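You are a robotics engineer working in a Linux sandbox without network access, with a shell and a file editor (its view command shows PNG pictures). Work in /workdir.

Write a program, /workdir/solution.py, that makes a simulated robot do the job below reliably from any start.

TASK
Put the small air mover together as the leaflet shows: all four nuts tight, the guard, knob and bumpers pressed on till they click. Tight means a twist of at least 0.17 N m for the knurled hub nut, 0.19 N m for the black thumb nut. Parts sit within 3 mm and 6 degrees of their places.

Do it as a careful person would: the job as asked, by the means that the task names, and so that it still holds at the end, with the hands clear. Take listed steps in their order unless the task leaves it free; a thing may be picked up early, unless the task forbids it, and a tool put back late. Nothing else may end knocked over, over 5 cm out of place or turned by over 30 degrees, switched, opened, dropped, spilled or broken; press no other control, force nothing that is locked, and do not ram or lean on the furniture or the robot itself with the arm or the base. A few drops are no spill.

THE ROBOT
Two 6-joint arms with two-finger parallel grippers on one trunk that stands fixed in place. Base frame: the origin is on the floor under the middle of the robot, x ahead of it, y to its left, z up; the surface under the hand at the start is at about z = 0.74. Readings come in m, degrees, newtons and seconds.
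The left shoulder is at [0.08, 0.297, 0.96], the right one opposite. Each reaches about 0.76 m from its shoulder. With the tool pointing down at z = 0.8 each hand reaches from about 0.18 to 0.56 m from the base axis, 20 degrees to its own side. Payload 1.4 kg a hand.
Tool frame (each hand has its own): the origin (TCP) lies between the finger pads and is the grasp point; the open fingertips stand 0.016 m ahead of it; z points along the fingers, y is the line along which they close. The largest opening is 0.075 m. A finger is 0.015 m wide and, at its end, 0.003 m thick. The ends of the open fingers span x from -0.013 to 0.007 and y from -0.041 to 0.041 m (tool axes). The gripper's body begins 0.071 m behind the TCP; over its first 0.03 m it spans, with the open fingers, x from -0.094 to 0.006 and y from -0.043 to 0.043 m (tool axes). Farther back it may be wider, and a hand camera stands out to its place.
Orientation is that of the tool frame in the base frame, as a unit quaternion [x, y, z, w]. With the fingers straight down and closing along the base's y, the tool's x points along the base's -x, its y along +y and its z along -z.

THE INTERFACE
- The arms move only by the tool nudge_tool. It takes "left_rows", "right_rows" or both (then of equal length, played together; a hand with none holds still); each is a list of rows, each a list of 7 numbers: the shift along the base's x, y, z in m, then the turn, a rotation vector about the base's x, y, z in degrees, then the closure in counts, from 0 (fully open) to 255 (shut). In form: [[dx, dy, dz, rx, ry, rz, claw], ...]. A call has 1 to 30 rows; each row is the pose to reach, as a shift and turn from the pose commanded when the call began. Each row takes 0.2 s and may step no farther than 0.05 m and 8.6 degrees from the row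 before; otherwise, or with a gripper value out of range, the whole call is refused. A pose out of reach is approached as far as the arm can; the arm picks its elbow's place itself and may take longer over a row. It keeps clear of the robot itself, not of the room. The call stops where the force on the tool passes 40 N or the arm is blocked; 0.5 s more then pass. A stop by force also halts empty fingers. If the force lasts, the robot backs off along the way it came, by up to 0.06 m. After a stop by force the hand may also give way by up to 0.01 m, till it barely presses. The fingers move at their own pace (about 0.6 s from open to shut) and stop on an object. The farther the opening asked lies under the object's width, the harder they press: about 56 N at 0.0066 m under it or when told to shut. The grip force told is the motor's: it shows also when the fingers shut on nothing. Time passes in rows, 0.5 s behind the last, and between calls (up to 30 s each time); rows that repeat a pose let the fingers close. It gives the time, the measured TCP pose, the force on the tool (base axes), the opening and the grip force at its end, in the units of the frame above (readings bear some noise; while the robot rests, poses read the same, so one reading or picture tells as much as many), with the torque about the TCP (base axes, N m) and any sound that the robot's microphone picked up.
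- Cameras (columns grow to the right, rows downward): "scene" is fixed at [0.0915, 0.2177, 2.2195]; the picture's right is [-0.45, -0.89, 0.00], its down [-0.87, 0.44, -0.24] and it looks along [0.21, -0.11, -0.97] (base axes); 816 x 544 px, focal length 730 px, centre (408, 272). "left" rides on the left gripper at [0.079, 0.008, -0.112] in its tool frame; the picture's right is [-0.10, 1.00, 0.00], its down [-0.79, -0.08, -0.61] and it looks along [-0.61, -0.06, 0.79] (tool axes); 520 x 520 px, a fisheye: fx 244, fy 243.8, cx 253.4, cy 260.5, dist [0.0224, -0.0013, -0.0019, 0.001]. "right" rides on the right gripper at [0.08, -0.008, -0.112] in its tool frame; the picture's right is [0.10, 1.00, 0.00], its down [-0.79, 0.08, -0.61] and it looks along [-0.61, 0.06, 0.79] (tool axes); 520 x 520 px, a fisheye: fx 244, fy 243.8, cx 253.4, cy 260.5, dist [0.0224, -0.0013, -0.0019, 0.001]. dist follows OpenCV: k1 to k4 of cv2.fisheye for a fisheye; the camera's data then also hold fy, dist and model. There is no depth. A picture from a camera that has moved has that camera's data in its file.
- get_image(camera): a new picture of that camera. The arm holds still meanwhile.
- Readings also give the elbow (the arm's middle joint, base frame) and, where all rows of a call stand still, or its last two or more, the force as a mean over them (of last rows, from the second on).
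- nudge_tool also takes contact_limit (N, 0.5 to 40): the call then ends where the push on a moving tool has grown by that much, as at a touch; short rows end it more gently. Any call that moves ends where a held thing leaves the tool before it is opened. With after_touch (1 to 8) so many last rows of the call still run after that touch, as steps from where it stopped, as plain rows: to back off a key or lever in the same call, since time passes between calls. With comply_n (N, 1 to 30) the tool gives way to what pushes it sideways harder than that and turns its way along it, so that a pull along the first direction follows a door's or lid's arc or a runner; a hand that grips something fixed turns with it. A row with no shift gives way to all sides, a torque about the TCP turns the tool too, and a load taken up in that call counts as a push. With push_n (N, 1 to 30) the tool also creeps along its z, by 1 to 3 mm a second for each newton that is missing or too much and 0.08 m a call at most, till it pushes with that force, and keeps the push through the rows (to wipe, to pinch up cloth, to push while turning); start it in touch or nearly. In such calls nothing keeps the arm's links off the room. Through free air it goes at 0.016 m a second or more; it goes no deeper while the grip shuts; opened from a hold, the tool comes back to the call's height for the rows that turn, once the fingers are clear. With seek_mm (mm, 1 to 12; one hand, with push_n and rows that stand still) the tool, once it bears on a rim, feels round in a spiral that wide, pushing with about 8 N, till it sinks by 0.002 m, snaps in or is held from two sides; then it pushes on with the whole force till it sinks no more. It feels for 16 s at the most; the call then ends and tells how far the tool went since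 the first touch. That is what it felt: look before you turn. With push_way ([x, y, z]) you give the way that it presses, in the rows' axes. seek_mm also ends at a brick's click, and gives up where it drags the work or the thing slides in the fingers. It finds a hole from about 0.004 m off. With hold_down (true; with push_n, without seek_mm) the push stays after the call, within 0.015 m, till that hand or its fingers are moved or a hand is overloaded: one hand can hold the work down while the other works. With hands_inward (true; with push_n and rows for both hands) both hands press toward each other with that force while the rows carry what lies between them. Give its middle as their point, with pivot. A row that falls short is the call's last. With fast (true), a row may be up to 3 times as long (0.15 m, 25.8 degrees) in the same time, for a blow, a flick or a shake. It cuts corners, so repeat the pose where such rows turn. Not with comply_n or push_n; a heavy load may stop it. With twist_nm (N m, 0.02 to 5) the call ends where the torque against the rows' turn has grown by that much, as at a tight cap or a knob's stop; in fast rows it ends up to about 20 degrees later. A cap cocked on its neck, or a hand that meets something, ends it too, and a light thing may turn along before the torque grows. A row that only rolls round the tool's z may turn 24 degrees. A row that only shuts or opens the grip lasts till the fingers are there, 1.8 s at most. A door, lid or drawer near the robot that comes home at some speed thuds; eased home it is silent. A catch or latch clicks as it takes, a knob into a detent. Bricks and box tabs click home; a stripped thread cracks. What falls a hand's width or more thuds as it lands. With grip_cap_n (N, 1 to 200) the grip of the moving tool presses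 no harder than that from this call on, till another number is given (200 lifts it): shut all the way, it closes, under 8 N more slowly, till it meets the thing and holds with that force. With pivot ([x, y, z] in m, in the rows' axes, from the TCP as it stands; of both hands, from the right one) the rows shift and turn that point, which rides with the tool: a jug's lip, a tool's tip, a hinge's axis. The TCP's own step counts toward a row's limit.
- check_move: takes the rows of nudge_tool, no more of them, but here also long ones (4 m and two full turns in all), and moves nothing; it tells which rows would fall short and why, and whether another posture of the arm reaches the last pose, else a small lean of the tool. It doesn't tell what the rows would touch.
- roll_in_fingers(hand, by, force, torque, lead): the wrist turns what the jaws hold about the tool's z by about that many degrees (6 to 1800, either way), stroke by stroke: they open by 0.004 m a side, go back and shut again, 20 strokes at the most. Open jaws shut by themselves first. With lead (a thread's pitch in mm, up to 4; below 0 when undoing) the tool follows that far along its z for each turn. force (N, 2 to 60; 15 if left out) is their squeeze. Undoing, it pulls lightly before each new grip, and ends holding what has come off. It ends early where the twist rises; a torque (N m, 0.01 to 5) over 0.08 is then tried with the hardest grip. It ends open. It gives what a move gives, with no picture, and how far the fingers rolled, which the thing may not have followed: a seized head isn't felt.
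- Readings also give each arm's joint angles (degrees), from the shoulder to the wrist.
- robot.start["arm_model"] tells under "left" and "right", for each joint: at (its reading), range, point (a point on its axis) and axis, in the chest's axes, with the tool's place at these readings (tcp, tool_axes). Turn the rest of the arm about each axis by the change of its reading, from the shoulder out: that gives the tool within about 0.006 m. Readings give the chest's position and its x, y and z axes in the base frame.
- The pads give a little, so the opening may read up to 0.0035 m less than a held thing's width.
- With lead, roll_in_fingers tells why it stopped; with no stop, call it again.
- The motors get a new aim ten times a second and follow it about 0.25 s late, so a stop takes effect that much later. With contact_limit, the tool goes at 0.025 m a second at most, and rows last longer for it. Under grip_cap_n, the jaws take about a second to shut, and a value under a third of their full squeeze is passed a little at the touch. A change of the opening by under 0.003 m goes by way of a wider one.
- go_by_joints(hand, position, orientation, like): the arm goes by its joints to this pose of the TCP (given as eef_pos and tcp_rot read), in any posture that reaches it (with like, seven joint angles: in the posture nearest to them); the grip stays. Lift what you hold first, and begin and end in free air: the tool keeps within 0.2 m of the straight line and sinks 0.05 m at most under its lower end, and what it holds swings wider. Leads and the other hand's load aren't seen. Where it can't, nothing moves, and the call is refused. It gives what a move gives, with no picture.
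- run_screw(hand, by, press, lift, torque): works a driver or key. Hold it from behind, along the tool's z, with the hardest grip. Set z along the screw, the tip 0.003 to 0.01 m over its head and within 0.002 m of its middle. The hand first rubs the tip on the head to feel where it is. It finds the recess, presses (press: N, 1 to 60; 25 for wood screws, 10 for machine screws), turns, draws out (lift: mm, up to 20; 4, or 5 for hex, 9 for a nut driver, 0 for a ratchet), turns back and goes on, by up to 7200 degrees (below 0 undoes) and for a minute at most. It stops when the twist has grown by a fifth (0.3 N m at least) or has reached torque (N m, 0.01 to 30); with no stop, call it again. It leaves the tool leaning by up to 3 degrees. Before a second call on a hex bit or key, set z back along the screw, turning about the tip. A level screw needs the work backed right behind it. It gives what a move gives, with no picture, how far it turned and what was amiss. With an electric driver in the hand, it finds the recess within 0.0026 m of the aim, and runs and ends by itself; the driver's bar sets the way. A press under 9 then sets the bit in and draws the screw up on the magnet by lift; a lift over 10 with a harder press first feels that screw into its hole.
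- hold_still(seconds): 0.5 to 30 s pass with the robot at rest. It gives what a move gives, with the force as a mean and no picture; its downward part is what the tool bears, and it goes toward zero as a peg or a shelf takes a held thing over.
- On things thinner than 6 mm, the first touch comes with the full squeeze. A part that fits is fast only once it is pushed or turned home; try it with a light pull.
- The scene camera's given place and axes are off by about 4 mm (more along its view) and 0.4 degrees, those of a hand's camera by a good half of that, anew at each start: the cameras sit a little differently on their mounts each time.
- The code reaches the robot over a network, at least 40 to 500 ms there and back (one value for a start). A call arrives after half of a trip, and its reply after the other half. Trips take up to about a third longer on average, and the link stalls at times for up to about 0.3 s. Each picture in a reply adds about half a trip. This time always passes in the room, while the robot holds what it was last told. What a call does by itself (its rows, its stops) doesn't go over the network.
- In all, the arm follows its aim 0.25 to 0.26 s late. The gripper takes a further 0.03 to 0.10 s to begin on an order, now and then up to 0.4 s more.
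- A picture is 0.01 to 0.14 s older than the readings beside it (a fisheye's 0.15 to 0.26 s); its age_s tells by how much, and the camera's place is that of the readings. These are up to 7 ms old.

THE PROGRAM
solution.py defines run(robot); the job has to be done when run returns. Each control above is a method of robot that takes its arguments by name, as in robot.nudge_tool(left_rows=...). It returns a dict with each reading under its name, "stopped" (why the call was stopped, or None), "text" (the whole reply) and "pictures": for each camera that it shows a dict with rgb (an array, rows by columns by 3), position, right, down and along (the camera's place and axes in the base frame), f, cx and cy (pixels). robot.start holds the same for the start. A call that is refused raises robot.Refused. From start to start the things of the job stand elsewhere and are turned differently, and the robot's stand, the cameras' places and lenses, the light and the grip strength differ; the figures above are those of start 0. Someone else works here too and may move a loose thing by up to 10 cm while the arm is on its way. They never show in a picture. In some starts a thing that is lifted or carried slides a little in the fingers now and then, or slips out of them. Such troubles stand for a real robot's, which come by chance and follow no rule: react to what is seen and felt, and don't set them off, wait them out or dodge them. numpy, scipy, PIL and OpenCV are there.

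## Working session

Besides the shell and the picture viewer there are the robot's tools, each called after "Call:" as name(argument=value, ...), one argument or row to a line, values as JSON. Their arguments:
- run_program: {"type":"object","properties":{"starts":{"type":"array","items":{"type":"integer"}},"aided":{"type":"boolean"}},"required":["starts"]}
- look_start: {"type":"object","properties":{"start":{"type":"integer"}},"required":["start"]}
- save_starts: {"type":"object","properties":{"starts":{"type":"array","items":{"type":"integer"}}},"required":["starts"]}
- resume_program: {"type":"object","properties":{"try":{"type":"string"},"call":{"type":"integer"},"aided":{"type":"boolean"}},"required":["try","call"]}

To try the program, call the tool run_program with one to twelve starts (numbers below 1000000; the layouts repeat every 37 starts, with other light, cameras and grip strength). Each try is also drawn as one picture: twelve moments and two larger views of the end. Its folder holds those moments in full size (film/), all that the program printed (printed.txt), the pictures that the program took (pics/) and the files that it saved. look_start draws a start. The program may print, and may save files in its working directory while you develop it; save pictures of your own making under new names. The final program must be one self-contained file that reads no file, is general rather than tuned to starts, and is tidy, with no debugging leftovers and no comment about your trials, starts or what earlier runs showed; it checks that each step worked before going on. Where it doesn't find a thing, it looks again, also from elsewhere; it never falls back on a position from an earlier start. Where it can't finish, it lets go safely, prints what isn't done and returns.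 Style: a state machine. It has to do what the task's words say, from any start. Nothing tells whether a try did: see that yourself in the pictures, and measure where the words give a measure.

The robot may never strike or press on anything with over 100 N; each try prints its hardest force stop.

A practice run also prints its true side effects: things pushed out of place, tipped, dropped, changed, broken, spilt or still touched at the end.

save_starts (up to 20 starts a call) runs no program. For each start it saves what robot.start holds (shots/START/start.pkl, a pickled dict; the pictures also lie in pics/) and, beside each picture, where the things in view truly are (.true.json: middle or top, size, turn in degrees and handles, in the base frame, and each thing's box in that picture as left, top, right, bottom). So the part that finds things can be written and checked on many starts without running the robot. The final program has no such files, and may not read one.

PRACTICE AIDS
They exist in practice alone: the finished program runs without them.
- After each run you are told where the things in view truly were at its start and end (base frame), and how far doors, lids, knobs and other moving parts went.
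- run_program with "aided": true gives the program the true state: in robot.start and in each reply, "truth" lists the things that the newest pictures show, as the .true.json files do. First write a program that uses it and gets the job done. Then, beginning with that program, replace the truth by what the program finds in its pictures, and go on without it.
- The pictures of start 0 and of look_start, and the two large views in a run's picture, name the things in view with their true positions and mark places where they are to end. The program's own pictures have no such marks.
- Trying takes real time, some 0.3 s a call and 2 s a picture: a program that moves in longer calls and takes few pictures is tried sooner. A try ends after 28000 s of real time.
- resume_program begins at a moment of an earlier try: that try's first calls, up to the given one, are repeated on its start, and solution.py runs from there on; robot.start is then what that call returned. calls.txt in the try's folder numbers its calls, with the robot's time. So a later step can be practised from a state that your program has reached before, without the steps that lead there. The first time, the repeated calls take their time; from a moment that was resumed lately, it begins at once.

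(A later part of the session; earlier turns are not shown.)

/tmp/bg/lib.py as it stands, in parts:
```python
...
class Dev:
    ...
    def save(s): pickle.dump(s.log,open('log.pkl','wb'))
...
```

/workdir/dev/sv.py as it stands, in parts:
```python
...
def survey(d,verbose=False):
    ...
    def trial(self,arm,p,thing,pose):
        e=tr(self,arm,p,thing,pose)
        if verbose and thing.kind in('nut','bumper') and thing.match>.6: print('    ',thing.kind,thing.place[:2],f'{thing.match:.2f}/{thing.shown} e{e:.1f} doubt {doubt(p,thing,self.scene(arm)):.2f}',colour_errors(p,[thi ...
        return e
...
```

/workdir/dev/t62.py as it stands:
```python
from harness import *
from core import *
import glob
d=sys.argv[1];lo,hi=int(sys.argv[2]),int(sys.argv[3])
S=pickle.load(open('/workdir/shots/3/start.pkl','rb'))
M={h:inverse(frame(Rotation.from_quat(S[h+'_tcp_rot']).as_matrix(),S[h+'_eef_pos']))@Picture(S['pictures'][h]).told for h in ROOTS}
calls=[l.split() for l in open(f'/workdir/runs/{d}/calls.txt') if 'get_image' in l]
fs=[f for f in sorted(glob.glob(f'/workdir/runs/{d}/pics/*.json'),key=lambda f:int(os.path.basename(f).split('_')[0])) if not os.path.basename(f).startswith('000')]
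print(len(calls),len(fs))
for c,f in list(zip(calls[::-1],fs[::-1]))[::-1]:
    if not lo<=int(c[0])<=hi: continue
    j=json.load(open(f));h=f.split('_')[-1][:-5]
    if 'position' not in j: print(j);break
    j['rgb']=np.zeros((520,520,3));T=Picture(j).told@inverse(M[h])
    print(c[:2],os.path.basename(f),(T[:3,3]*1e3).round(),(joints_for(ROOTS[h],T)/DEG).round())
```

View /workdir/runs/034_start213/film.png

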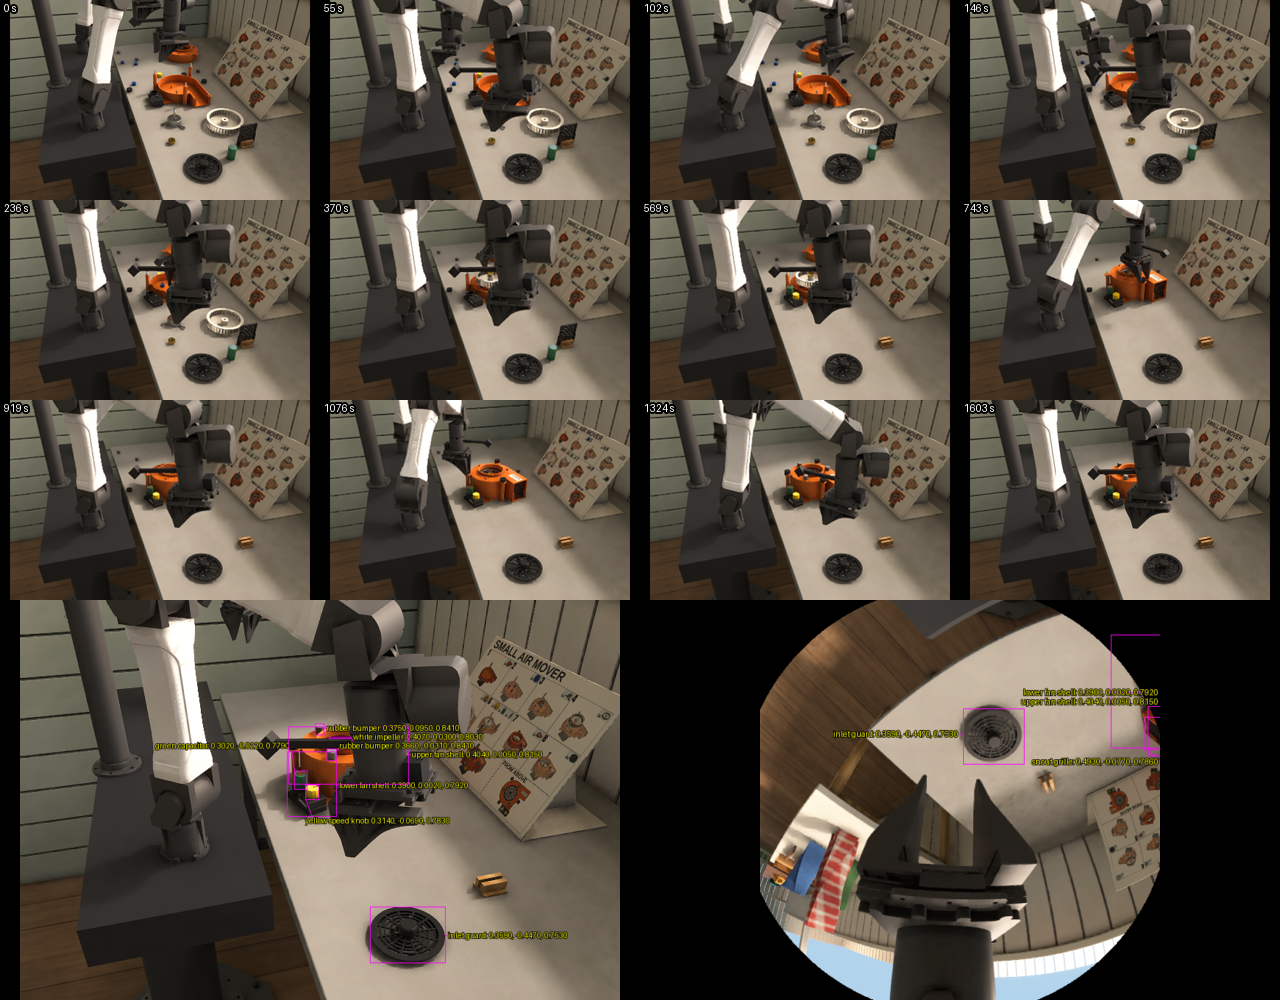

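View /workdir/runs/034_start202/film.png

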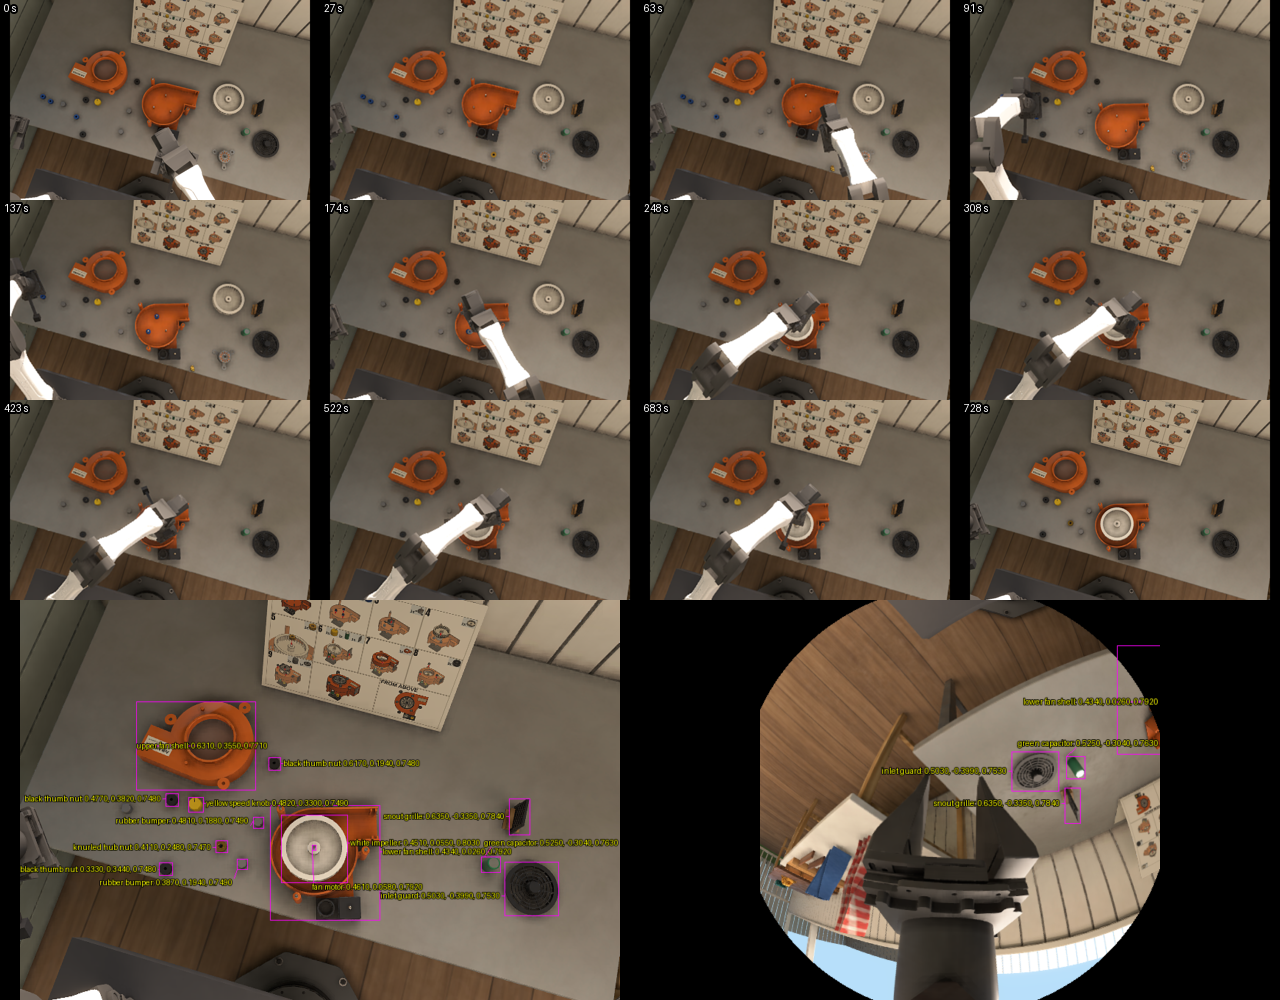

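```bash
cd /workdir/dev && export OMP_NUM_THREADS=1 OPENBLAS_NUM_THREADS=1 && sed -e "s/thing.kind in('nut','bumper') and thing.match>.6/thing.kind=='guard'/" -e "s/, f'asnut.*if e else '')/)/" sv.py > svg.py && timeout 200 python svg.py v 034_start213 2>&1 | cut -c1-170 | tail -70
```

```text
     guard [ 0.68 -0.03] 0.35/146 e0.0 doubt 0.54 [0.04 0.58]
     guard [0.58 0.17] 0.24/96 e0.0 doubt 0.56 [0.01 0.74]
006_left.json [('impeller', [0.52, -0.26]), ('hub nut', [0.3, -0.31]), ('nut', [0.57, 0.05]), ('motor', [0.34, -0.21]), ('bumper', [0.59, 0.17])] lost []
     guard [ 0.66 -0.04] 0.29/146 e0.0 doubt 0.41 [0.04 0.6 ]
009_left.json [('upper', [0.58, 0.38])] lost []
     guard [0.53 0.46] 0.14/71 e0.0 doubt 0.40 [0.09 0.23]
     guard [0.69 0.7 ] 0.31/145 e0.0 doubt 0.13 [0.08 0.42]
     guard [0.71 0.16] 0.41/144 e0.0 doubt 0.35 [0.03 0.6 ]
011_left.json [] lost []
     guard [0.5  0.41] 0.15/109 e0.0 doubt 0.14 [0.1  0.11]
     guard [0.31 0.04] 0.19/110 e0.0 doubt 0.16 [0.06 0.51]
     guard [0.28 0.39] 0.15/94 e0.0 doubt 0.05 [0.02 0.52]
014_left.json [('mount', [0.31, 0.34]), ('mount', [0.26, 0.12]), ('nut', [0.51, 0.15])] lost []
     guard [0.51 0.7 ] 0.44/100 e0.0 doubt 0.12 [0.06 0.37]
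     guard [0.5  0.41] 0.27/123 e0.0 doubt 0.14 [0.12 0.07]
     guard [0.16 0.58] 0.47/107 e0.0 doubt 0.20 [0.05 0.29]
016_left.json [('mount', [0.25, 0.38])] lost []
     guard [ 0.16 -0.09] 0.22/65 e0.0 doubt 0.21 [0.03 0.1 ]
     guard [0.16 0.18] 0.33/145 e0.0 doubt 0.10 [0.06 0.67]
     guard [ 0.39 -0.11] 0.29/109 e0.0 doubt 0.37 [0.04 0.57]
020_right.json [('nut', [0.23, 0.07])] lost []
     guard [0.61 0.26] 0.19/131 e0.0 doubt 0.12 [0.03 0.67]
     guard [0.21 0.3 ] 0.29/105 e0.0 doubt 0.03 [0.03 0.47]
     guard [0.51 0.34] 0.44/129 e0.0 doubt 0.10 [0.09 0.25]
023_right.json [] lost []
     guard [ 0.65 -0.02] 0.29/145 e0.0 doubt 0.30 [0.04 0.59]
     guard [0.65 0.09] 0.29/135 e0.0 doubt 0.38 [0.03 0.64]
     guard [ 0.65 -0.2 ] 0.30/140 e0.0 doubt 0.33 [0.02 0.63]
025_right.json [] lost []
     guard [ 0.57 -0.7 ] 0.42/147 e0.0 doubt 0.19 [0.28 0.03]
     guard [ 0.55 -0.36] 0.34/107 e0.0 doubt 0.30 [0.03 0.6 ]
     guard [ 0.64 -0.07] 0.29/144 e0.0 doubt 0.56 [0.04 0.59]
028_right.json [('stand', [0.53, -0.38]), ('capacitor', [0.46, -0.43])] lost []
     guard [ 0.36 -0.45] 0.60/136 e0.0 doubt 0.00 [0.01 0.37]
     guard [ 0.29 -0.05] 0.33/109 e0.0 doubt 0.15 [0.05 0.52]
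     guard [ 0.39 -0.11] 0.22/106 e0.0 doubt 0.23 [0.05 0.52]
030_right.json [] lost []
     guard [ 0.36 -0.45] 0.66/102 e0.0 doubt 0.05 [0.02 0.25]
     guard [ 0.48 -0.7 ] 0.43/90 e0.0 doubt 0.17 [0.14 0.18]
     guard [ 0.43 -0.7 ] 0.31/116 e0.0 doubt 0.28 [0.31 0.57]
033_right.json [] lost []
     guard [0.15 0.31] 0.19/103 e0.0 doubt 0.23 [0.02 0.62]
     guard [0.16 0.07] 0.15/96 e0.0 doubt 0.11 [0.06 0.55]
     guard [ 0.16 -0.08] 0.16/137 e0.0 doubt 0.05 [0.03 0.6 ]
037_left.json [('bumper', [0.33, 0.4])] lost []
     guard [0.16 0.16] 0.25/80 e0.0 doubt 0.17 [0.05 0.7 ]
     guard [0.16 0.39] 0.32/111 e0.0 doubt 0.08 [0.06 0.08]
     guard [0.47 0.42] 0.10/100 e0.0 doubt 0.04 [0.04 0.57]
039_left.json [] lost []
     guard [0.16 0.28] 0.31/64 e0.0 doubt 0.13 [0.11 0.6 ]
     guard [0.16 0.5 ] 0.35/137 e0.0 doubt 0.16 [0.05 0.41]
     guard [0.56 0.53] 0.10/100 e0.0 doubt 0.01 [0.06 0.51]
042_left.json [] lost []
     guard [0.53 0.45] 0.15/98 e0.0 doubt 0.23 [0.1 0.1]
     guard [0.52 0.7 ] 0.34/92 e0.0 doubt 0.11 [0.06 0.43]
     guard [0.17 0.54] 0.37/92 e0.0 doubt 0.04 [0.06 0.42]
044_left.json [('bumper', [0.25, 0.53])] lost []
     guard [0.48 0.39] 0.15/107 e0.0 doubt 0.11 [0.08 0.4 ]
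     guard [0.66 0.14] 0.22/122 e0.0 doubt 0.29 [0.03 0.58]
     guard [0.57 0.27] 0.10/111 e0.0 doubt 0.19 [0.04 0.6 ]
047_left.json [] lost []
     guard [0.49 0.37] 0.28/116 e0.0 doubt 0.10 [0.1  0.18]
     guard [0.3  0.03] 0.30/46 e0.0 doubt 0.10 [0.05 0.43]
     guard [0.61 0.29] 0.16/121 e0.0 doubt 0.23 [0.06 0.5 ]
049_left.json [] lost []
     guard [0.16 0.01] 0.38/41 e0.0 doubt 0.28 [0.05 0.64]
     guard [0.31 0.02] 0.31/61 e0.0 doubt 0.24 [0.05 0.51]
     guard [ 0.16 -0.3 ] 0.35/102 e0.0 doubt 0.11 [0.29 0.26]
052_left.json [] lost []
034_start213 19 unseen ['guard'] [('n', 0, 0.58, 0.06), ('n', 0, 0.51, 0.15), ('n', 0, 0.23, 0.07), ('b', 0, 0.6, 0.17), ('b', 0, 0.33, 0.4), ('b', 0, 0.25, 0.53)]
```

```bash
cd /workdir/dev && export OMP_NUM_THREADS=1 OPENBLAS_NUM_THREADS=1 && python t62.py 034_start202 150 330 | cut -c1-120; sed -n 185,250p ../runs/034_start202/calls.txt | awk '{printf "%s:%s ", $1,$4}'
```

```text
222 222
['152', '210.4'] 179_right.json [ 643. -206.  767.] [ 9. 67. 52. 30.  1.  4.]
['157', '217.1'] 184_right.json [449.  51. 874.] [42. 41. 75. 34. -0.  2.]
['159', '219.0'] 187_right.json [452.  55. 861.] [42. 43. 76. 30. -0.  2.]
['163', '224.3'] 191_right.json [452.  56. 816.] [42. 46. 82. 21. -0.  2.]
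['167', '228.3'] 195_right.json [454.  56. 854.] [42. 42. 79. 26. -0.  2.]
['170', '238.9'] 199_left.json [ 328. -123.  788.] [-58.  54.  69.  39.   1.   5.]
['173', '241.9'] 202_left.json [ 328. -128.  764.] [-58.  56.  71.  34.   1.   5.]
['178', '248.2'] 208_left.json [445.  57. 870.] [-32.  38.  79.  47.   3.  10.]
['180', '250.1'] 210_left.json [449.  57. 850.] [-32.  39.  81.  43.   2.  10.]
['182', '251.3'] 212_left.json [449.  59. 849.] [-32.  40.  81.  43.   3.  10.]
['186', '255.2'] 216_left.json [448.  66. 846.] [-31.  39.  82.  43.   2.   9.]
['188', '257.0'] 218_left.json [450.  60. 850.] [-31.  39.  81.  43.   2.  10.]
['190', '258.2'] 220_left.json [448.  58. 849.] [-32.  40.  81.  43.   2.  10.]
['194', '261.9'] 225_left.json [447.  56. 846.] [-32.  40.  81.  43.   3.  10.]
['196', '263.4'] 227_left.json [448.  55. 850.] [-32.  40.  80.  43.   2.  10.]
['198', '264.6'] 229_left.json [451.  57. 850.] [-32.  40.  79.  44.   2.  10.]
['202', '268.6'] 233_left.json [450.  60. 845.] [-31.  40.  80.  43.   2.   9.]
['204', '269.9'] 235_left.json [451.  59. 849.] [-31.  40.  79.  44.   2.  10.]
['208', '274.1'] 239_left.json [446.  55. 845.] [-32.  40.  80.  43.   2.  10.]
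['210', '275.6'] 241_left.json [449.  55. 848.] [-32.  41.  79.  44.   2.  10.]
['212', '277.0'] 244_left.json [451.  59. 847.] [-31.  41.  78.  45.   1.   9.]
['216', '280.9'] 248_left.json [451.  60. 846.] [-31.  42.  77.  46.   1.   9.]
['218', '282.3'] 250_left.json [453.  58. 846.] [-31.  43.  75.  47.   1.   9.]
['223', '290.4'] 255_left.json [452.  55. 867.] [-30.  47.  64.  67. -19. -75.]
['225', '292.3'] 258_left.json [453.  54. 845.] [-31.  48.  67.  63. -17. -74.]
['227', '293.5'] 260_left.json [450.  52. 845.] [-32.  48.  67.  63. -17. -74.]
['231', '297.6'] 264_left.json [455.  51. 846.] [-32.  49.  64.  64. -16. -74.]
['233', '298.9'] 266_left.json [452.  50. 846.] [-32.  48.  66.  63. -15. -73.]
['237', '302.9'] 270_left.json [450.  53. 847.] [-32.  47.  67.  63. -14. -73.]
['239', '304.4'] 272_left.json [452.  56. 847.] [-32.  48.  66.  63. -14. -73.]
['241', '305.5'] 274_left.json [454.  59. 845.] [-32.  48.  67.  63. -14. -73.]
['245', '309.5'] 279_left.json [453.  59. 847.] [-32.  47.  68.  62. -13. -73.]
['247', '310.9'] 281_left.json [452.  54. 844.] [-33.  48.  66.  63. -13. -72.]
['251', '315.1'] 285_left.json [446.  54. 847.] [-34.  46.  70.  61. -11. -71.]
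['253', '316.6'] 287_left.json [451.  52. 847.] [-33.  48.  65.  64. -13. -72.]
['255', '317.8'] 289_left.json [452.  54. 845.] [-33.  49.  65.  64. -12. -72.]
['259', '321.7'] 293_left.json [452.  58. 845.] [-33.  48.  67.  63. -12. -72.]
['261', '323.0'] 295_left.json [453.  57. 847.] [-33.  48.  66.  64. -12. -72.]
['266', '331.6'] 301_left.json [429. 246. 781.] [ -9.  36. 103.  32.   1.   1.]
['272', '338.3'] 307_left.json [428. 247. 786.] [ -8.  37. 101.  35.   1.   1.]
['274', '340.4'] 309_left.json [428. 247. 792.] [-7. 45. 87. 52. -1.  8.]
['276', '342.4'] 312_left.json [428. 247. 759.] [-7. 48. 89. 45. -1.  9.]
['280', '348.6'] 316_left.json [449.  54. 866.] [-26.  48.  63.  72.  -2.  95.]
['282', '350.5'] 318_left.json [451.  53. 849.] [-26.  48.  67.  67.  -2.  95.]
['284', '351.8'] 320_left.json [448.  54. 850.] [-26.  48.  67.  67.  -2.  95.]
['288', '356.0'] 324_left.json [444.  57. 849.] [-26.  47.  69.  66.  -2.  95.]
['290', '357.7'] 326_left.json [451.  54. 854.] [-26.  48.  66.  68.  -2.  95.]
['292', '358.9'] 328_left.json [449.  52. 852.] [-26.  47.  68.  67.  -2.  95.]
['296', '362.9'] 333_left.json [449.  52. 852.] [-26.  48.  67.  68.  -2.  96.]
['298', '364.3'] 335_left.json [449.  52. 854.] [-26.  47.  67.  68.  -2.  96.]
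['302', '368.2'] 339_left.json [450.  54. 854.] [-26.  47.  67.  68.  -2.  95.]
['304', '369.6'] 341_left.json [448.  52. 856.] [-27.  47.  67.  68.  -2.  96.]
['306', '370.8'] 343_left.json [448.  50. 855.] [-27.  47.  66.  68.  -1.  96.]
['310', '375.0'] 347_left.json [452.  47. 854.] [-27.  49.  65.  69.  -1.  96.]
['312', '376.6'] 349_left.json [449.  49. 855.] [-27.  47.  66.  68.  -1.  96.]
['314', '377.8'] 351_left.json [448.  48. 856.] [-27.  47.  67.  68.  -1.  96.]
['318', '381.8'] 356_left.json [444.  51. 855.] [-27.  46.  68.  67.  -1.  96.]
['320', '383.1'] 358_left.json [449.  51. 857.] [-27.  47.  67.  68.  -1.  96.]
['326', '395.7'] 364_left.json [458.  56. 871.] [ -35.   48.   60.   74.   -4. -101.]
['328', '397.6'] 366_left.json [454.  57. 855.] [ -35.   48.   64.   71.   -4. -101.]
185:nudge_tool 186:get_image 187:nudge_tool 188:get_image 189:nudge_tool 190:get_image 191:nudge_tool 192:nudge_tool 193:nudge_tool 194:get_image 195:nudge_tool 196:get_image 197:nudge_tool 198:get_image 199:nudge_tool 200:nudge_tool 201:nudge_tool 202:get_image 203:nudge_tool 204:get_image 205:nudge_tool 206:nudge_tool 207:nudge_tool 208:get_image 209:nudge_tool 210:get_image 211:nudge_tool 212:get_image 213:nudge_tool 214:nudge_tool 215:nudge_tool 216:get_image 217:nudge_tool 218:get_image 219:nudge_tool 220:nudge_tool 221:nudge_tool 222:nudge_tool 223:get_image 224:nudge_tool 225:get_image 226:nudge_tool 227:get_image 228:nudge_tool 229:nudge_tool 230:nudge_tool 231:get_image 232:nudge_tool 233:get_image 234:nudge_tool 235:nudge_tool 236:nudge_tool 237:get_image 238:nudge_tool 239:get_image 240:nudge_tool 241:get_image 242:nudge_tool 243:nudge_tool 244:nudge_tool 245:get_image 246:nudge_tool 247:get_image 248:nudge_tool 249:nudge_tool 250:nudge_tool 
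```

```bash
cd /workdir/dev && cat > mont.py <<'E'
import sys
from PIL import Image,ImageDraw
d=sys.argv[1];box=tuple(map(int,sys.argv[2].split(',')));ns=sys.argv[3:]
W=400;cols=4
im=Image.new('RGB',(W*cols,W*((len(ns)+cols-1)//cols)))
for k,n in enumerate(ns):
    p=Image.open(f'/workdir/runs/{d}/pics/{n}.png').convert('RGB').crop(box).resize((W,W),Image.LANCZOS);ImageDraw.Draw(p).text((3,3),n,fill='cyan');im.paste(p,(k%cols*W,k//cols*W))
im.save('/workdir/dev/m_a.png')
E
python mont.py 034_start202 170,150,350,330 199_left 202_left 208_left 210_left 212_left 220_left 229_left 235_left 260_left 274_left 320_left 343_left; cat ../src/c_vision.py | sed -n 1,400p | grep -n "def \|^class " ; grep -n "guard" ../src/*.py | cut -c1-200
```

```text
3:class Picture:
6:    def __init__(self, data):
18:    def project(self, points):
24:    def rays(self, pixels):
31:    def sample(self, image, pixels):
36:    def cast(self, bodies, rays):
52:    def uncovered(self, bodies):
62:    def balance(self, bodies, fallback):
78:    def edges(self, body, bodies):
97:    def peaks(self, pixels, normals, step, reach, shiny=False):
112:    def slopes(self, points, pixels, normals, origin):
118:def matched(where, strength, expected, blur):
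127:def spread(shift, turns):
132:class Body:
135:    def __init__(self, kind, shape, parent, local):
141:    def pose(self):
145:    def place(self):
149:    def middle(self):
153:    def held(self):
157:    def lean(self):
162:    def light(self):
166:    def root(self):
170:    def distance(self, points):
178:    def model_error(self, eye):
183:    def sensitivity(self):
186:    def correct(self, step):
190:class Belief:
196:    def __init__(self):
199:    def add(self, node, covariance):
207:    def reset(self, body, parent, pose, covariance):
212:    def saved(self):
215:    def restore(self, saved):
220:    def loosen(self, body, covariance):
223:    def motion(self, node, point):
231:    def correct(self, step):
236:    def observe(self, row, value, error):
242:    def fit(self, picture, camera, subjects, bodies, schedule, hopeless=0.0, start=None):
280:def joint_match(bodies):
../src/b_shapes.py:214:    'guard': Shape([Tube('black', O, 54.7, (0, 9.7)), Tube('black', O, 12.2, (9.7, 27))]),
../src/e_find.py:5:         'guard': ('black', 6, 54), 'stand': ('wood', 12, 22), 'capacitor': ('green', 20, 16),
../src/g_plan.py:16:    ('guard', 'upper', [O], 55, 61, 'press'),
../src/g_plan.py:87:    'capacitor': Grip(27, 26), 'motor': Grip(36, 7.5), 'impeller': Grip(8, 25.5), 'guard': Grip(14, 24),
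```

View /workdir/dev/m_a.png

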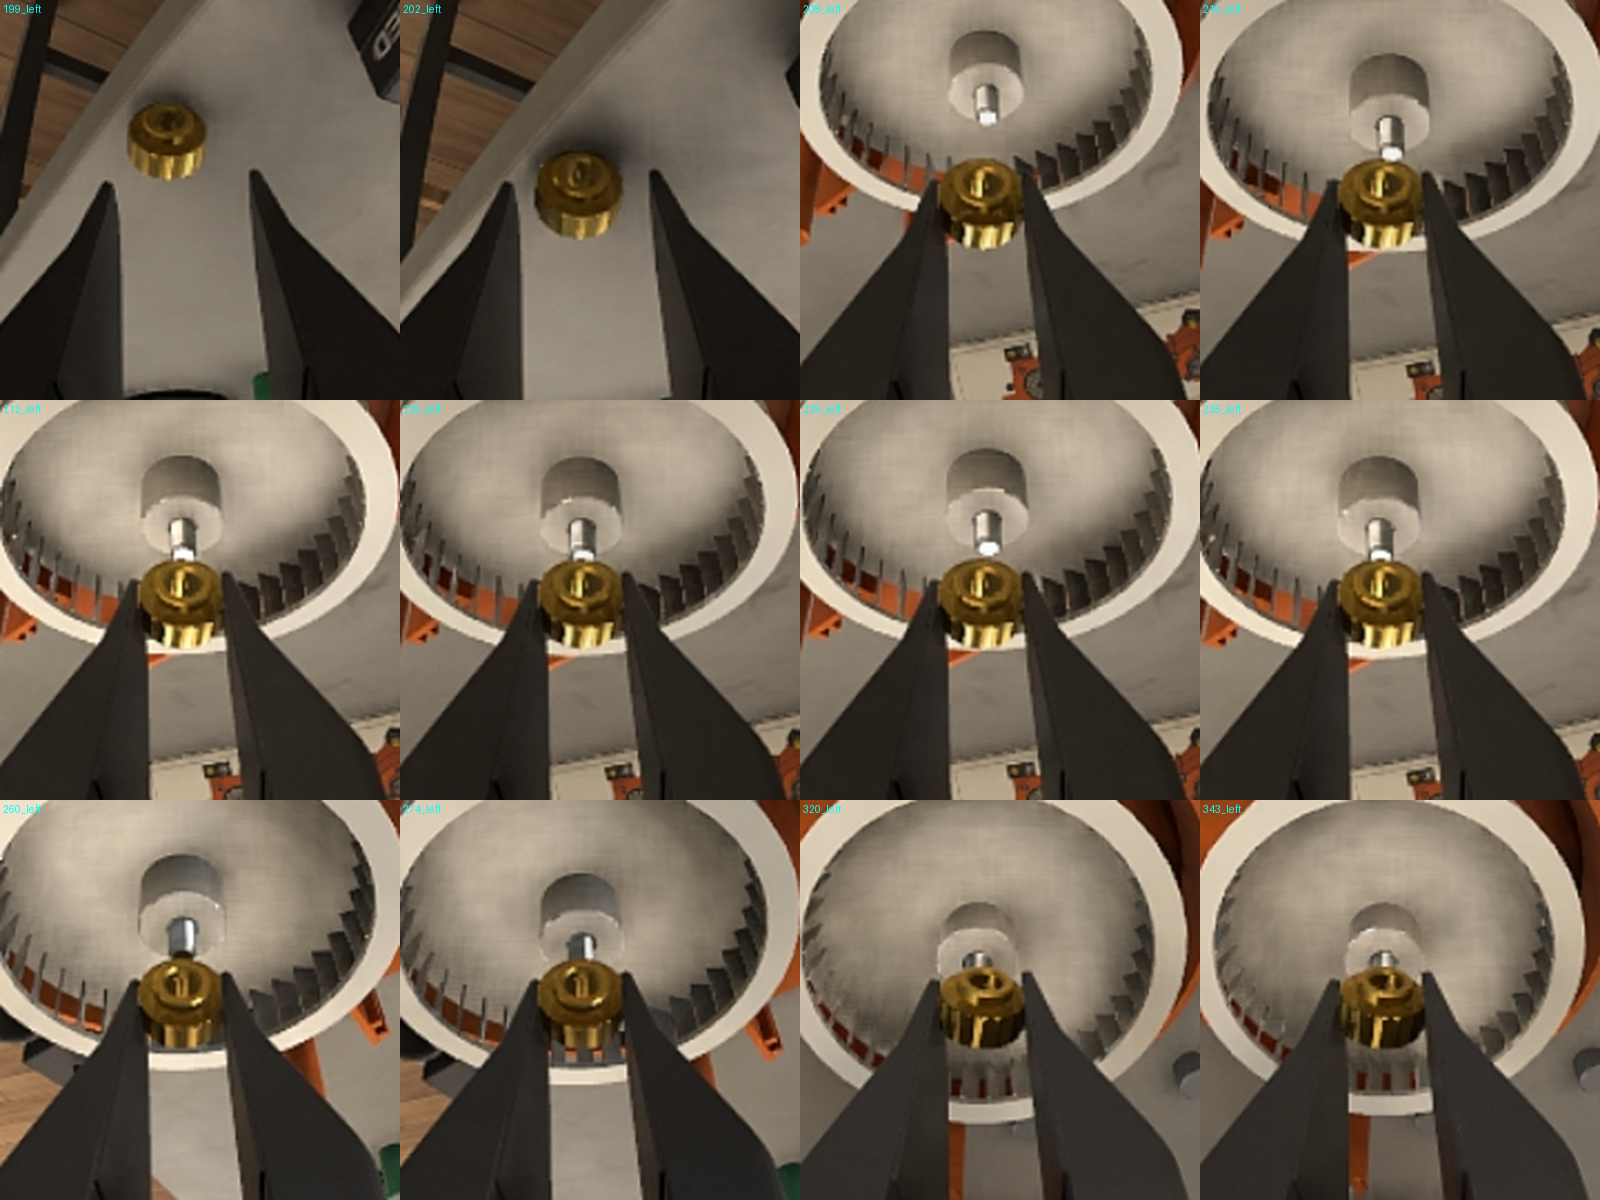

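```bash
cd /workdir && cat src/c_vision.py; cat dev/full_dev.py; cat dev/harness.py
```

```text
# ---------------------------------------------------------------- pictures

class Picture:
    """A fisheye picture, with its colours taken relative to the table top."""

    def __init__(self, data):
        self.focal = np.array([data['f'], data['fy']])
        self.centre = np.array([data['cx'], data['cy']])
        self.bend = np.r_[np.array(data['dist'])[::-1], 1]
        u, _, v = np.linalg.svd(np.array([data['right'], data['down'], data['along']]).T)
        self.told = frame(u @ v, data['position'])
        self.rgb = data['rgb'].astype(np.float32)
        height, width = self.rgb.shape[:2]
        self.valid = cv2.circle(np.zeros((height, width), np.uint8), (width // 2, height // 2), 275, 1, -1)
        self.valid[:3] = self.valid[-3:] = self.valid[:, :3] = self.valid[:, -3:] = 0
        self.pose, self.colour, self.mask = None, None, None

    def project(self, points):
        local = (points - self.pose[:3, 3]) @ self.pose[:3, :3]
        r = norm(local[..., :2]) + 1e-12
        angle = np.arctan2(r, local[..., 2])
        return self.centre + self.focal * local[..., :2] * (angle * np.polyval(self.bend, angle ** 2) / r)[..., None]

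    def rays(self, pixels):
        flat = (pixels - self.centre) / self.focal
        angle = r = norm(flat) + 1e-12
        for _ in range(4):
            angle = r / np.polyval(self.bend, angle ** 2)
        return np.c_[flat * (np.sin(angle) / r)[:, None], np.cos(angle)] @ self.pose[:3, :3].T

    def sample(self, image, pixels):
        grid = pixels.astype(np.float32).reshape(len(pixels), -1, 2)
        values = cv2.remap(image, grid, None, cv2.INTER_LINEAR)
        return values.reshape(pixels.shape[:-1] + image.shape[2:])

    def cast(self, bodies, rays):
        """For each ray the depth, the index of the body met (-1: the table) and its colour."""
        eye = self.pose[:3, 3]
        depth = np.minimum((TABLE - eye[2]) / np.minimum(rays[:, 2], -1e-3), FAR - 1)
        who, colour = np.full(len(rays), -1), np.ones((len(rays), 3))
        for k, body in enumerate(bodies):
            T = body.pose
            origin, local = (eye - T[:3, 3]) @ T[:3, :3], rays @ T[:3, :3]
            to_middle = body.shape.middle - origin
            near = np.flatnonzero(to_middle @ to_middle - np.maximum(local @ to_middle, 0) ** 2 < body.shape.radius ** 2)
            if len(near):
                t, paint = body.shape.cast(origin[None], local[near], body.light)
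                first = t < depth[near]
                depth[near[first]], who[near[first]], colour[near[first]] = t[first], k, paint[first]
        return depth, who, colour

    def uncovered(self, bodies):
        """A quarter-size mask of the pixels that none of these bodies covers."""
        key = [id(b) for b in bodies]
        if self.mask is None or self.mask[0] != key:
            mask = self.valid[::4, ::4].copy()
            mask[rows, columns] = self.cast(bodies, self.rays(np.c_[columns, rows] * 4))[1] < 0
            self.mask = key, cv2.erode(mask, np.ones((3, 3)))
        return self.mask[1]

    def balance(self, bodies, fallback):
        """Finds the table's colour among the pixels that should show bare table, and returns it."""
        pixels = np.argwhere(self.valid[::8, ::8])[:, ::-1] * 8
        rays = self.rays(pixels)
        depth, who, _ = self.cast(bodies, rays)
        x, y, _ = (self.pose[:3, 3] + rays * depth[:, None]).T
        seen = self.rgb[pixels[:, 1], pixels[:, 0]][(who < 0) & (x > 0.36) & (x < 0.68) & (np.abs(y) < 0.55)]
        grey = fallback
        if len(seen) > 60:
            logs = np.log(seen + 4)
            marks = np.c_[(logs - logs.mean(1, keepdims=True)) / 0.03, logs.mean(1) / 0.25]
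            alike = norm(marks[::4, None] - marks) < 1
            grey = np.median(seen[alike[alike.sum(1).argmax()]], 0)
        self.colour = (self.rgb / grey).astype(np.float32)
        return grey

    def edges(self, body, bodies):
        """The body's edge points that should show, their pixels and normals, and the colour step across them."""
        T, eye = body.pose, self.pose[:3, 3]
        points, tangents = body.shape.edges((eye - T[:3, 3]) @ T[:3, :3])
        points, tangents = carried(T, points), tangents @ T[:3, :3].T
        pixels = self.project(points)
        keep = self.sample(self.valid, pixels) > 0
        points, tangents, pixels = points[keep], tangents[keep], pixels[keep]
        along = (self.project(points + 1e-4 * tangents) - pixels) / 1e-4
        normals = along[:, ::-1] * [-1, 1] / (norm(along)[:, None] + 1e-12)
        probes = np.vstack([pixels + k * normals for k in (0.15, -0.15, 1, -1)])
        depth, _, colour = self.cast(bodies, self.rays(probes))
        depth, colour, distance = depth.reshape(4, -1), colour.reshape(4, -1, 3), norm(points - eye)
        step = colour[2] - colour[3]
        keep = ((depth[:2].min(0) > distance - 4 * MM) & (depth[:2].max(0) > distance - 0.8 * MM)
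                & (np.abs(step).max(1) > 0.15) & (np.abs(step - colour[0] + colour[1]).max(1) < 0.05)
                & (norm(along) * distance / self.focal[0] > 0.25))
        return points[keep], pixels[keep], normals[keep], step[keep]

    def peaks(self, pixels, normals, step, reach, shiny=False):
        """Where along each normal the picture has a colour step like the expected one, and how clearly."""
        offsets = np.arange(-reach - 1, reach + 1.01, 0.5)
        wanted = step - 0.8 * step.mean(1, keepdims=True)
        line = pixels[:, None] + offsets[:, None] * normals[:, None]
        beside = normals[:, None, ::-1] * [0.8, -0.8]
        colours = sum(self.sample(self.colour, line + k * beside) for k in (-1, 0, 1)) / 3
        slope = np.einsum('nsc,nc->ns', colours[:, 2:] - colours[:, :-2], wanted) / (step * wanted).sum(1)[:, None]
        either_way = shiny & (np.ptp(step, axis=1) < 0.2)
        slope = np.where(either_way[:, None], np.abs(slope), slope) * self.sample(self.valid, line[:, 1:-1])
        left, middle, right = slope[:, :-2], slope[:, 1:-1], slope[:, 2:]
        top = (middle >= left) & (middle > right) & (middle > 0.05)
        where = offsets[2:-2] + top * 0.25 * (left - right) / np.where(top, left - 2 * middle + right, -1)
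        return where, top * np.minimum(middle / 0.2, 1)

    def slopes(self, points, pixels, normals, origin):
        """How far the pixels move along their normals for a shift and a turn (about the origin) of the points."""
        g = np.stack([((self.project(points + 1e-5 * e) - pixels) * normals).sum(1) / 1e-5 for e in np.eye(3)], 1)
        return np.c_[g, np.cross(points - origin, g)]


def matched(where, strength, expected, blur):
    """The peak that each edge point most likely belongs to, and the trust in that."""
    weight = strength * np.exp(-0.5 * ((where - expected[:, None]) / blur) ** 2)
    total = weight.sum(1)
    return (weight * where).sum(1) / (total + 1e-9), total / (total + 0.15)


# ---------------------------------------------------------------- what is believed about the world

def spread(shift, turns):
    """A covariance from the deviations of a shift (mm) and a turn (degrees)."""
    return np.diag(np.r_[np.broadcast_to(shift, 3) * MM, np.broadcast_to(turns, 3) * DEG] ** 2)


class Body:
    """A part, a camera or the fingers: placed relative to a parent (or the room), with six error states."""

    def __init__(self, kind, shape, parent, local):
        self.kind, self.shape, self.parent, self.local, self.grip = kind, shape, parent, local, GRIPS.get(kind)
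        self.slot, self.seen, self.upset = None, False, False
        self.match, self.shown = 0.0, 0

    @property
    def pose(self):
        return self.local if self.parent is None else self.parent.pose @ self.local

    @property
    def place(self):
        return self.pose[:3, 3]

    @property
    def middle(self):
        return carried(self.pose, self.shape.middle[None])[0]

    @property
    def held(self):
        return isinstance(self.parent, Arm)

    @property
    def lean(self):
        """How the thing stands, in quarter turns from upright."""
        return round(np.arccos(np.clip(self.pose[2, 2], -1, 1)) / (90 * DEG))

    @property
    def light(self):
        return 'lying' if self.lean == 1 else 'shaded' if self.held and self.shape.radius < 0.025 else 'plain'

    @property
    def root(self):
        """The thing on the table, or in a hand, that this one sits on."""
        return self.parent.root if isinstance(self.parent, Body) else self

    def distance(self, points):
        """How far these points of the room lie from the body, up to 0.03 m."""
        T, room = self.pose, np.full(points.shape[:-1], 0.03)
        near = (np.abs(points - self.middle) < self.shape.radius + 0.03).all(-1)
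        if near.any():
            room[near] = self.shape.distance((points[near] - T[:3, 3]) @ T[:3, :3])
        return room

    def model_error(self, eye):
        """What a fit cannot tell, as the model is not exact: above all, how far away a small thing is."""
        depth = np.r_[self.place - eye, 0, 0, 0] * 0.25 * MM / self.shape.radius
        return spread(0.25, 0.2) + np.outer(depth, depth)

    def sensitivity(self):
        return np.eye(6) if self.parent is None else both(self.parent.pose[:3, :3])

    def correct(self, step):
        self.local = nudged(self.local, step)


class Belief:
    """A Kalman filter over the error states of the arms and all bodies, updated by fitting edges."""

    WIDE = ((16, (8, 6, 4, 3)), (8, (3, 2, 1.5)), (4, (1.5, 1, 0.8)), (3, (0.8, 0.8)))
    NARROW = ((7, (3, 2, 1.5)), (3, (1.2, 0.8, 0.8)))

    def __init__(self):
        self.nodes, self.P = [], np.zeros((0, 0))

    def add(self, node, covariance):
        n, k = len(self.P), len(covariance)
        node.slot = slice(n, n + k)
        self.P = np.pad(self.P, (0, k))
        self.P[node.slot, node.slot] = covariance
        self.nodes.append(node)
        return node

    def reset(self, body, parent, pose, covariance):
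        body.parent, body.local = parent, pose if parent is None else inverse(parent.pose) @ pose
        self.P[body.slot] = self.P[:, body.slot] = 0
        self.P[body.slot, body.slot] = covariance

    def saved(self):
        return self.P.copy(), [dict(vars(node)) for node in self.nodes]

    def restore(self, saved):
        self.P = saved[0].copy()
        for node, values in zip(self.nodes, saved[1]):
            vars(node).update(values)

    def loosen(self, body, covariance):
        self.P[body.slot, body.slot] += covariance

    def motion(self, node, point):
        """How the node shifts at that point, and turns, with each error state."""
        H = np.zeros((6, len(self.P)))
        while node is not None:
            H[:, node.slot] += lever(point - node.pose[:3, 3]) @ node.sensitivity()
            node = node.parent
        return H

    def correct(self, step):
        for node in self.nodes:
            if step[node.slot].any():
                node.correct(step[node.slot])

    def observe(self, row, value, error):
        """Takes in a measurement of this combination of the error states."""
        gain = self.P @ row / (row @ self.P @ row + error ** 2)
        self.P -= np.outer(gain, row @ self.P)
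        self.correct(gain * value)

    def fit(self, picture, camera, subjects, bodies, schedule, hopeless=0.0, start=None):
        """Moves all estimates so that the subjects' edges meet the picture's; all bodies may hide them."""
        done, P = np.zeros(len(self.P)) if start is None else start, self.P
        self.correct(done)
        for reach, blurs in schedule:
            picture.pose = camera.pose
            terms = []
            for body in subjects:
                points, pixels, normals, step = picture.edges(body, bodies)
                body.shown = len(points) if len(points) >= 6 else 0
                if body.shown:
                    terms.append((body, picture.slopes(points, pixels, normals, body.place),
                                  *picture.peaks(pixels, normals, step, reach, body.shape.shiny)))
            if not terms:
                break
            eye = self.motion(camera, camera.place)
            H = np.vstack([self.motion(b, b.place) - lever(b.place - camera.place) @ eye for b, *_ in terms])
            S = H @ self.P @ H.T + linalg.block_diag(*[b.model_error(camera.place) for b, *_ in terms])
            here = H @ done
            move, information, pull = np.zeros(len(H)), np.zeros_like(S), np.zeros(len(H))
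            for blur in np.repeat(blurs, 3):
                for k, (body, J, where, strength) in enumerate(terms):
                    own = slice(6 * k, 6 * k + 6)
                    found, trust = matched(where, strength, J @ move[own], blur)
                    weighted = J.T * trust / (2 * blur * blur)
                    information[own, own], pull[own], body.match = weighted @ J, weighted @ found, trust.mean()
                gain = inverse(np.eye(len(S)) + information @ S)
                force = gain @ (pull + information @ here)
                move = S @ force - here
            total = self.P @ H.T @ force
            self.correct(total - done)
            done, P = total, self.P - self.P @ H.T @ gain @ information @ H @ self.P
            if joint_match(subjects)[0] < hopeless:
                break
        picture.pose = camera.pose
        self.P = (P + P.T) / 2


def joint_match(bodies):
    """The share of these bodies' edge points that the last fit found, and their number."""
    shown = sum(b.shown for b in bodies)
    return sum(b.match * b.shown for b in bodies) / max(shown, 1), shown


import sys;sys.path.insert(0,'/workdir/dev')
from harness import *
def main(px):
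    A=Dev(px);A.skip=True;A.limit=2300;A.run()
run=wrap(main,0,True)
import sys,os,time,pickle,json,traceback
import numpy as np,cv2
import core as C
from models import KEY
np.set_printoptions(precision=2,suppress=True,linewidth=200)
C.Shape.shiny=False
OFFS={'lower':(22.5,-24.3),'upper':(22.2,-9.3),'motor':(0,10.3)}
REN={'cap':'capacitor','hubnut':'hub nut'}
def truth_pose(t):
    k=KEY[t['name']];k=REN.get(k,k);R=C.about(2,np.radians(t['yaw']))
    p=np.array(t['centre'])-R@np.r_[OFFS.get(k,(0,0)),0]*1e-3;p[2]=t['foot_top_z'][0]
    return k,C.frame(R,p)
class Proxy:
    def __init__(s,robot,n=0):
        s.robot=robot;s.start=robot.start;s.Refused=robot.Refused;s.n=n;s.log=[];s.truth=robot.start.get('truth');s.t0=time.time();s.last=robot.start
        s.f=open('log.pkl','wb');pickle.dump(dict(n=n,name='start',r=robot.start),s.f)
    def __getattr__(s,name):
        if name.startswith('__'): raise AttributeError(name)
        def f(**k):
            r=getattr(s.robot,name)(**k);s.n+=1
            pickle.dump(dict(n=s.n,name=name,args=k,r=r),s.f);s.f.flush()
            if r.get('truth'): s.truth=r['truth']
            if 'clock' in r and 'left_eef_pos' in r:
                s.last=r
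                h=k.get('hand') or ('left' if 'left_rows' in k else 'right')
                rows=k.get(h+'_rows');o={a:(np.round(b,3).tolist() if isinstance(b,(list,float)) else b) for a,b in k.items() if not a.endswith('rows')}
                d=f"{len(rows)}r {np.array(rows[-1][:3])*1e3} {np.linalg.norm(rows[-1][3:6]):.0f}d c{rows[-1][6]}" if rows else name
                extra=[l for l in r['text'].split('\n') if l and not l.startswith(('left','right','clock','chest','truth','{','[','  ')) and 'truth' not in l and 'stops so far' not in l]
                print(f"  #{s.n} t{r['clock']:.0f} {h[0]} {d} {o or ''} -> {np.array(r[h+'_eef_pos'])*1e3} F{np.array(r[h+'_wrist_force'])} Mz{r[h+'_wrist_torque'][2]} g{r[h+'_finger_gap']*1e3:.1f}/{r[h+'_grip_force']:.0f} {'STOP '+str(r['stopped']) if r['stopped'] else ''} {' | '.join(extra)[:400]}",flush=True)
            return r
        return f
def overlay(p,bodies,k=2):
    im=cv2.resize(np.clip(p.rgb,0,255).astype(np.uint8)[:,:,::-1],None,fx=k,fy=k,interpolation=cv2.INTER_CUBIC)
    for b in bodies:
        pts,px,nr,st=p.edges(b,bodies)
        if not len(pts): continue
        y,w=C.matched(*p.peaks(px,nr,st,3,*[True][:b.shape.shiny]),np.zeros(len(px)),.8)
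        for q,ww in zip(px,w): cv2.circle(im,tuple(np.round(((q+.5)*k-.5)*8).astype(int)),7,(0,255,0) if ww>.5 else (255,0,255),-1,cv2.LINE_AA,3)
    return im
def hook(px,overlays=True):
    os.makedirs('ov',exist_ok=True);look=C.World.look
    def f(self,arm,*a,**k):
        p=look(self,arm,*a,**k)
        print(f"  #{px.n} look {arm.name[0]}",' '.join(f"{b.kind[:3]}{'*' if b is arm.held else ''}{b.match:.2f}/{b.shown}" for b in [arm.fingers]+self.things if b.shown>=6 and (b.match<.6 or b.kind in('lower','fingers') or b.parent is not None or C.norm(b.place-arm.pose[:3,3])<.1)),flush=True)
        if overlays: cv2.imwrite(f'ov/{px.n:03d}.jpg',overlay(p,[arm.fingers]+self.things))
        return p
    C.World.look=f
class _P(pickle.Pickler):
    def persistent_id(s,o):
        if isinstance(o,Proxy): return 'robot'
        if isinstance(o,C.Shape):
            if o is C.CASING: return 'casing'
            for k,v in C.SHAPES.items():
                if v is o: return k
class _U(pickle.Unpickler):
    def persistent_load(s,i): return s.px if i=='robot' else C.CASING if i=='casing' else C.SHAPES[i]
def snap(px,obj,label=''):
    os.makedirs('snap',exist_ok=True)
    with open(f'snap/{px.n:04d}.pkl','wb') as f: _P(f).dump(obj)
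def load(px,path):
    u=_U(open(path,'rb'));u.px=px;o=u.load()
    if isinstance(o,tuple) and hasattr(o[0],'world'):
        A=o[0]
        for b in A.world.belief.nodes:
            if isinstance(b,C.Body) and not hasattr(b,'grip'): b.grip=C.GRIPS.get(b.kind)
            if isinstance(b,C.Body) and not hasattr(b,'upset'): b.upset=False
        for a in A.world.arms: a.fingers.shape=C.gripper_shape(a.gap)
        if A.leg and not hasattr(A.leg,'grip'): A.leg.grip=A.leg.part.grip
        if not isinstance(A.blocked_at,list): A.blocked_at=[] if A.blocked_at is None else [A.blocked_at]
    return o
def show_truth(px,kinds=None):
    th=[(t,*truth_pose(t)) for t in px.truth or [] if t['name'] in KEY]
    low=[T for t,k,T in th if k=='lower']
    if not low: return
    L=low[0];out=[f"lower {L[:3,3]*1e3} yaw {np.degrees(C.yaw_of(L)):.0f}"]
    for t,k,T in th:
        X=C.inverse(L)@T
        if k!='lower' and C.norm(X[:2,3])<.15 and (kinds is None or k in kinds): out.append(f"{k} {X[:3,3]*1e3} yaw{np.degrees(C.yaw_of(X)):.0f} tilt{t['tilt']}")
    print('  TRUTH',' ; '.join(out),flush=True)
def wrap(main,n=0,overlays=True):
    def run(robot):
        keep=sys.stdout;sys.stdout=open('out.txt','w');px=Proxy(robot,n);hook(px,overlays)
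        try: main(px)
        except Exception: traceback.print_exc(file=sys.stdout)
        print(f'END calls {px.n} real {time.time()-px.t0:.0f} cpu {time.process_time():.0f}');sys.stdout.flush();sys.stdout=keep
        print(''.join(open('out.txt').readlines()[-3:])[-600:])
    return run
def readlog(p):
    f=open(p,'rb');L=[]
    while True:
        try: L.append(pickle.load(f))
        except (EOFError,pickle.UnpicklingError): return L
class Replay:
    class Refused(Exception): pass
    def __init__(s,folder,n=None):
        s.L=readlog(f'/workdir/runs/{folder}/log.pkl');s.k=0 if n is None else [e['n'] for e in s.L].index(n);s.start=s.L[s.k]['r']
    def __getattr__(s,name):
        if name.startswith('__'): raise AttributeError(name)
        def f(**k):
            s.k+=1;e=s.L[s.k]
            assert e['name']==name,(e['n'],e['name'],name)
            return e['r']
        return f

def tilt_of(T): return np.degrees(np.arctan2(-T[2,0],-T[2,2]))
def start_no():
    import re
    m=re.search(r'start(\d+)',os.getcwd());return int(m.group(1)) if m else -1
def true_of(px,body):
    c=[truth_pose(t)+(t,) for t in px.truth or [] if t['name'] in KEY];c=[(C.norm(T[:3,3]-body.place),T,t) for k,T,t in c if k==body.kind]
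    return min(c,key=lambda c:c[0])[1:] if c else (None,None)
class Dev(C.Assembly):
    limit=1e9;skip=False
    def has_entered(s):
        s.zz=s.arm.read[2,3];return super().has_entered()
    def step(s,state):
        px=s.robot;S=C.State
        if state in(S.CHOOSE,S.ALIGN,S.SCREW): snap(px,(s,state))
        if px.last['clock']>s.limit and state==S.CHOOSE: print('@ LIMIT');return S.FINISH
        before=s.troubles[s.seat];seat=s.seat;n0=px.n;t0=px.last['clock'];c0=time.process_time()
        new=super().step(state)
        l=s.leg;txt=''
        if state==S.SURVEY: txt=f"unseen {[b.kind for b in s.world.unseen()]} bounds {s.world.bounds.ravel()}"
        elif new==S.REACH: txt=f"{l.part.kind} {l.arm.name[0]}{np.degrees(np.arccos(-l.hold[2,2])):.0f}{' RIGHTING lean %d tilts %.0f %.0f -> lean %.0f'%(l.part.lean,tilt_of(l.part.pose@l.hold),tilt_of(l.seat.pose@l.hold),np.degrees(np.arccos(np.clip(l.seat.pose[2,2],-1,1)))) if l.righting else ''} cost {l.cost:.1f} from {l.part.place[:2]} to {'seat' if l.seat.base else l.seat.pose[:2,3]} dyaw {np.degrees(C.wrapped(C.yaw_of(l.seat.pose)-C.yaw_of(l.part.pose))):.0f}"
        elif state==S.GRASP: txt=f"gap {s.arm.gap*1e3:.1f}"
        elif state==S.DRAG: d=C.difference(l.part.pose,l.seat.pose);txt=f"off {d[:2]*1e3} {np.degrees(d[5]):.0f} seen {l.part.seen} m{l.part.match:.2f}"
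        elif state in(S.ALIGN,S.FEEL,S.INSERT,S.RELEASE): txt=f"miss {l.seat.miss(l.part)*1e3} skew {np.degrees(l.seat.skew(l.part))} m{l.part.match:.2f}/{l.part.shown}"
        elif state==S.SCREW: txt=f"turned {seat.turned:.0f} z {seat.miss(seat.part)[2]*1e3:.1f} m{seat.part.match:.2f}"
        if state==S.RIGHT or state==S.REACH and l.part.upset: T,t=true_of(px,l.part);txt+=f" seen {l.part.seen} lean {l.part.lean} m{l.part.match:.2f}/{l.part.shown} TRUE {t and (t['centre'],t['tilt'])}"
        if state==S.INSERT and seat.fastening=='screw' and l.seat.base: txt+=f' deeper {(max(s.blocked_at)-s.zz)*1e3:.1f}'
        if state in(S.RELEASE,S.SCREW):
            p=seat.part if state==S.SCREW else l.part;T,t=true_of(px,p);L,_=true_of(px,s.shell)
            if T is not None and L is not None: X=C.inverse(L)@T;txt+=f" TRUE {X[:3,3]*1e3} yaw {np.degrees(C.yaw_of(X)):.0f} tilt {t['tilt']}"
        bad=s.troubles[seat]>before
        print(f"@ {n0}-{px.n} t{t0:.0f}+{px.last['clock']-t0:.0f} cpu{time.process_time()-c0:.0f} {s.seat.kind} {state.name}{' BAD' if bad else ''} {txt}",flush=True)
        if s.skip and new==S.FINISH and state!=S.FINISH and not all(x.done for x in s.seats) and seat.kind not in('mount','motor','impeller','upper'):
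            print('@ SKIP',seat.kind)
            if s.arm.held:
                s.troubles[seat]=0
                try: s.recover()
                except C.Trouble: pass
                s.finish()
                if s.arm.held: return None
            else: s.let_go(s.arm.gap+.013,.04)
            seat.done=True;return S.CHOOSE
        return new
```

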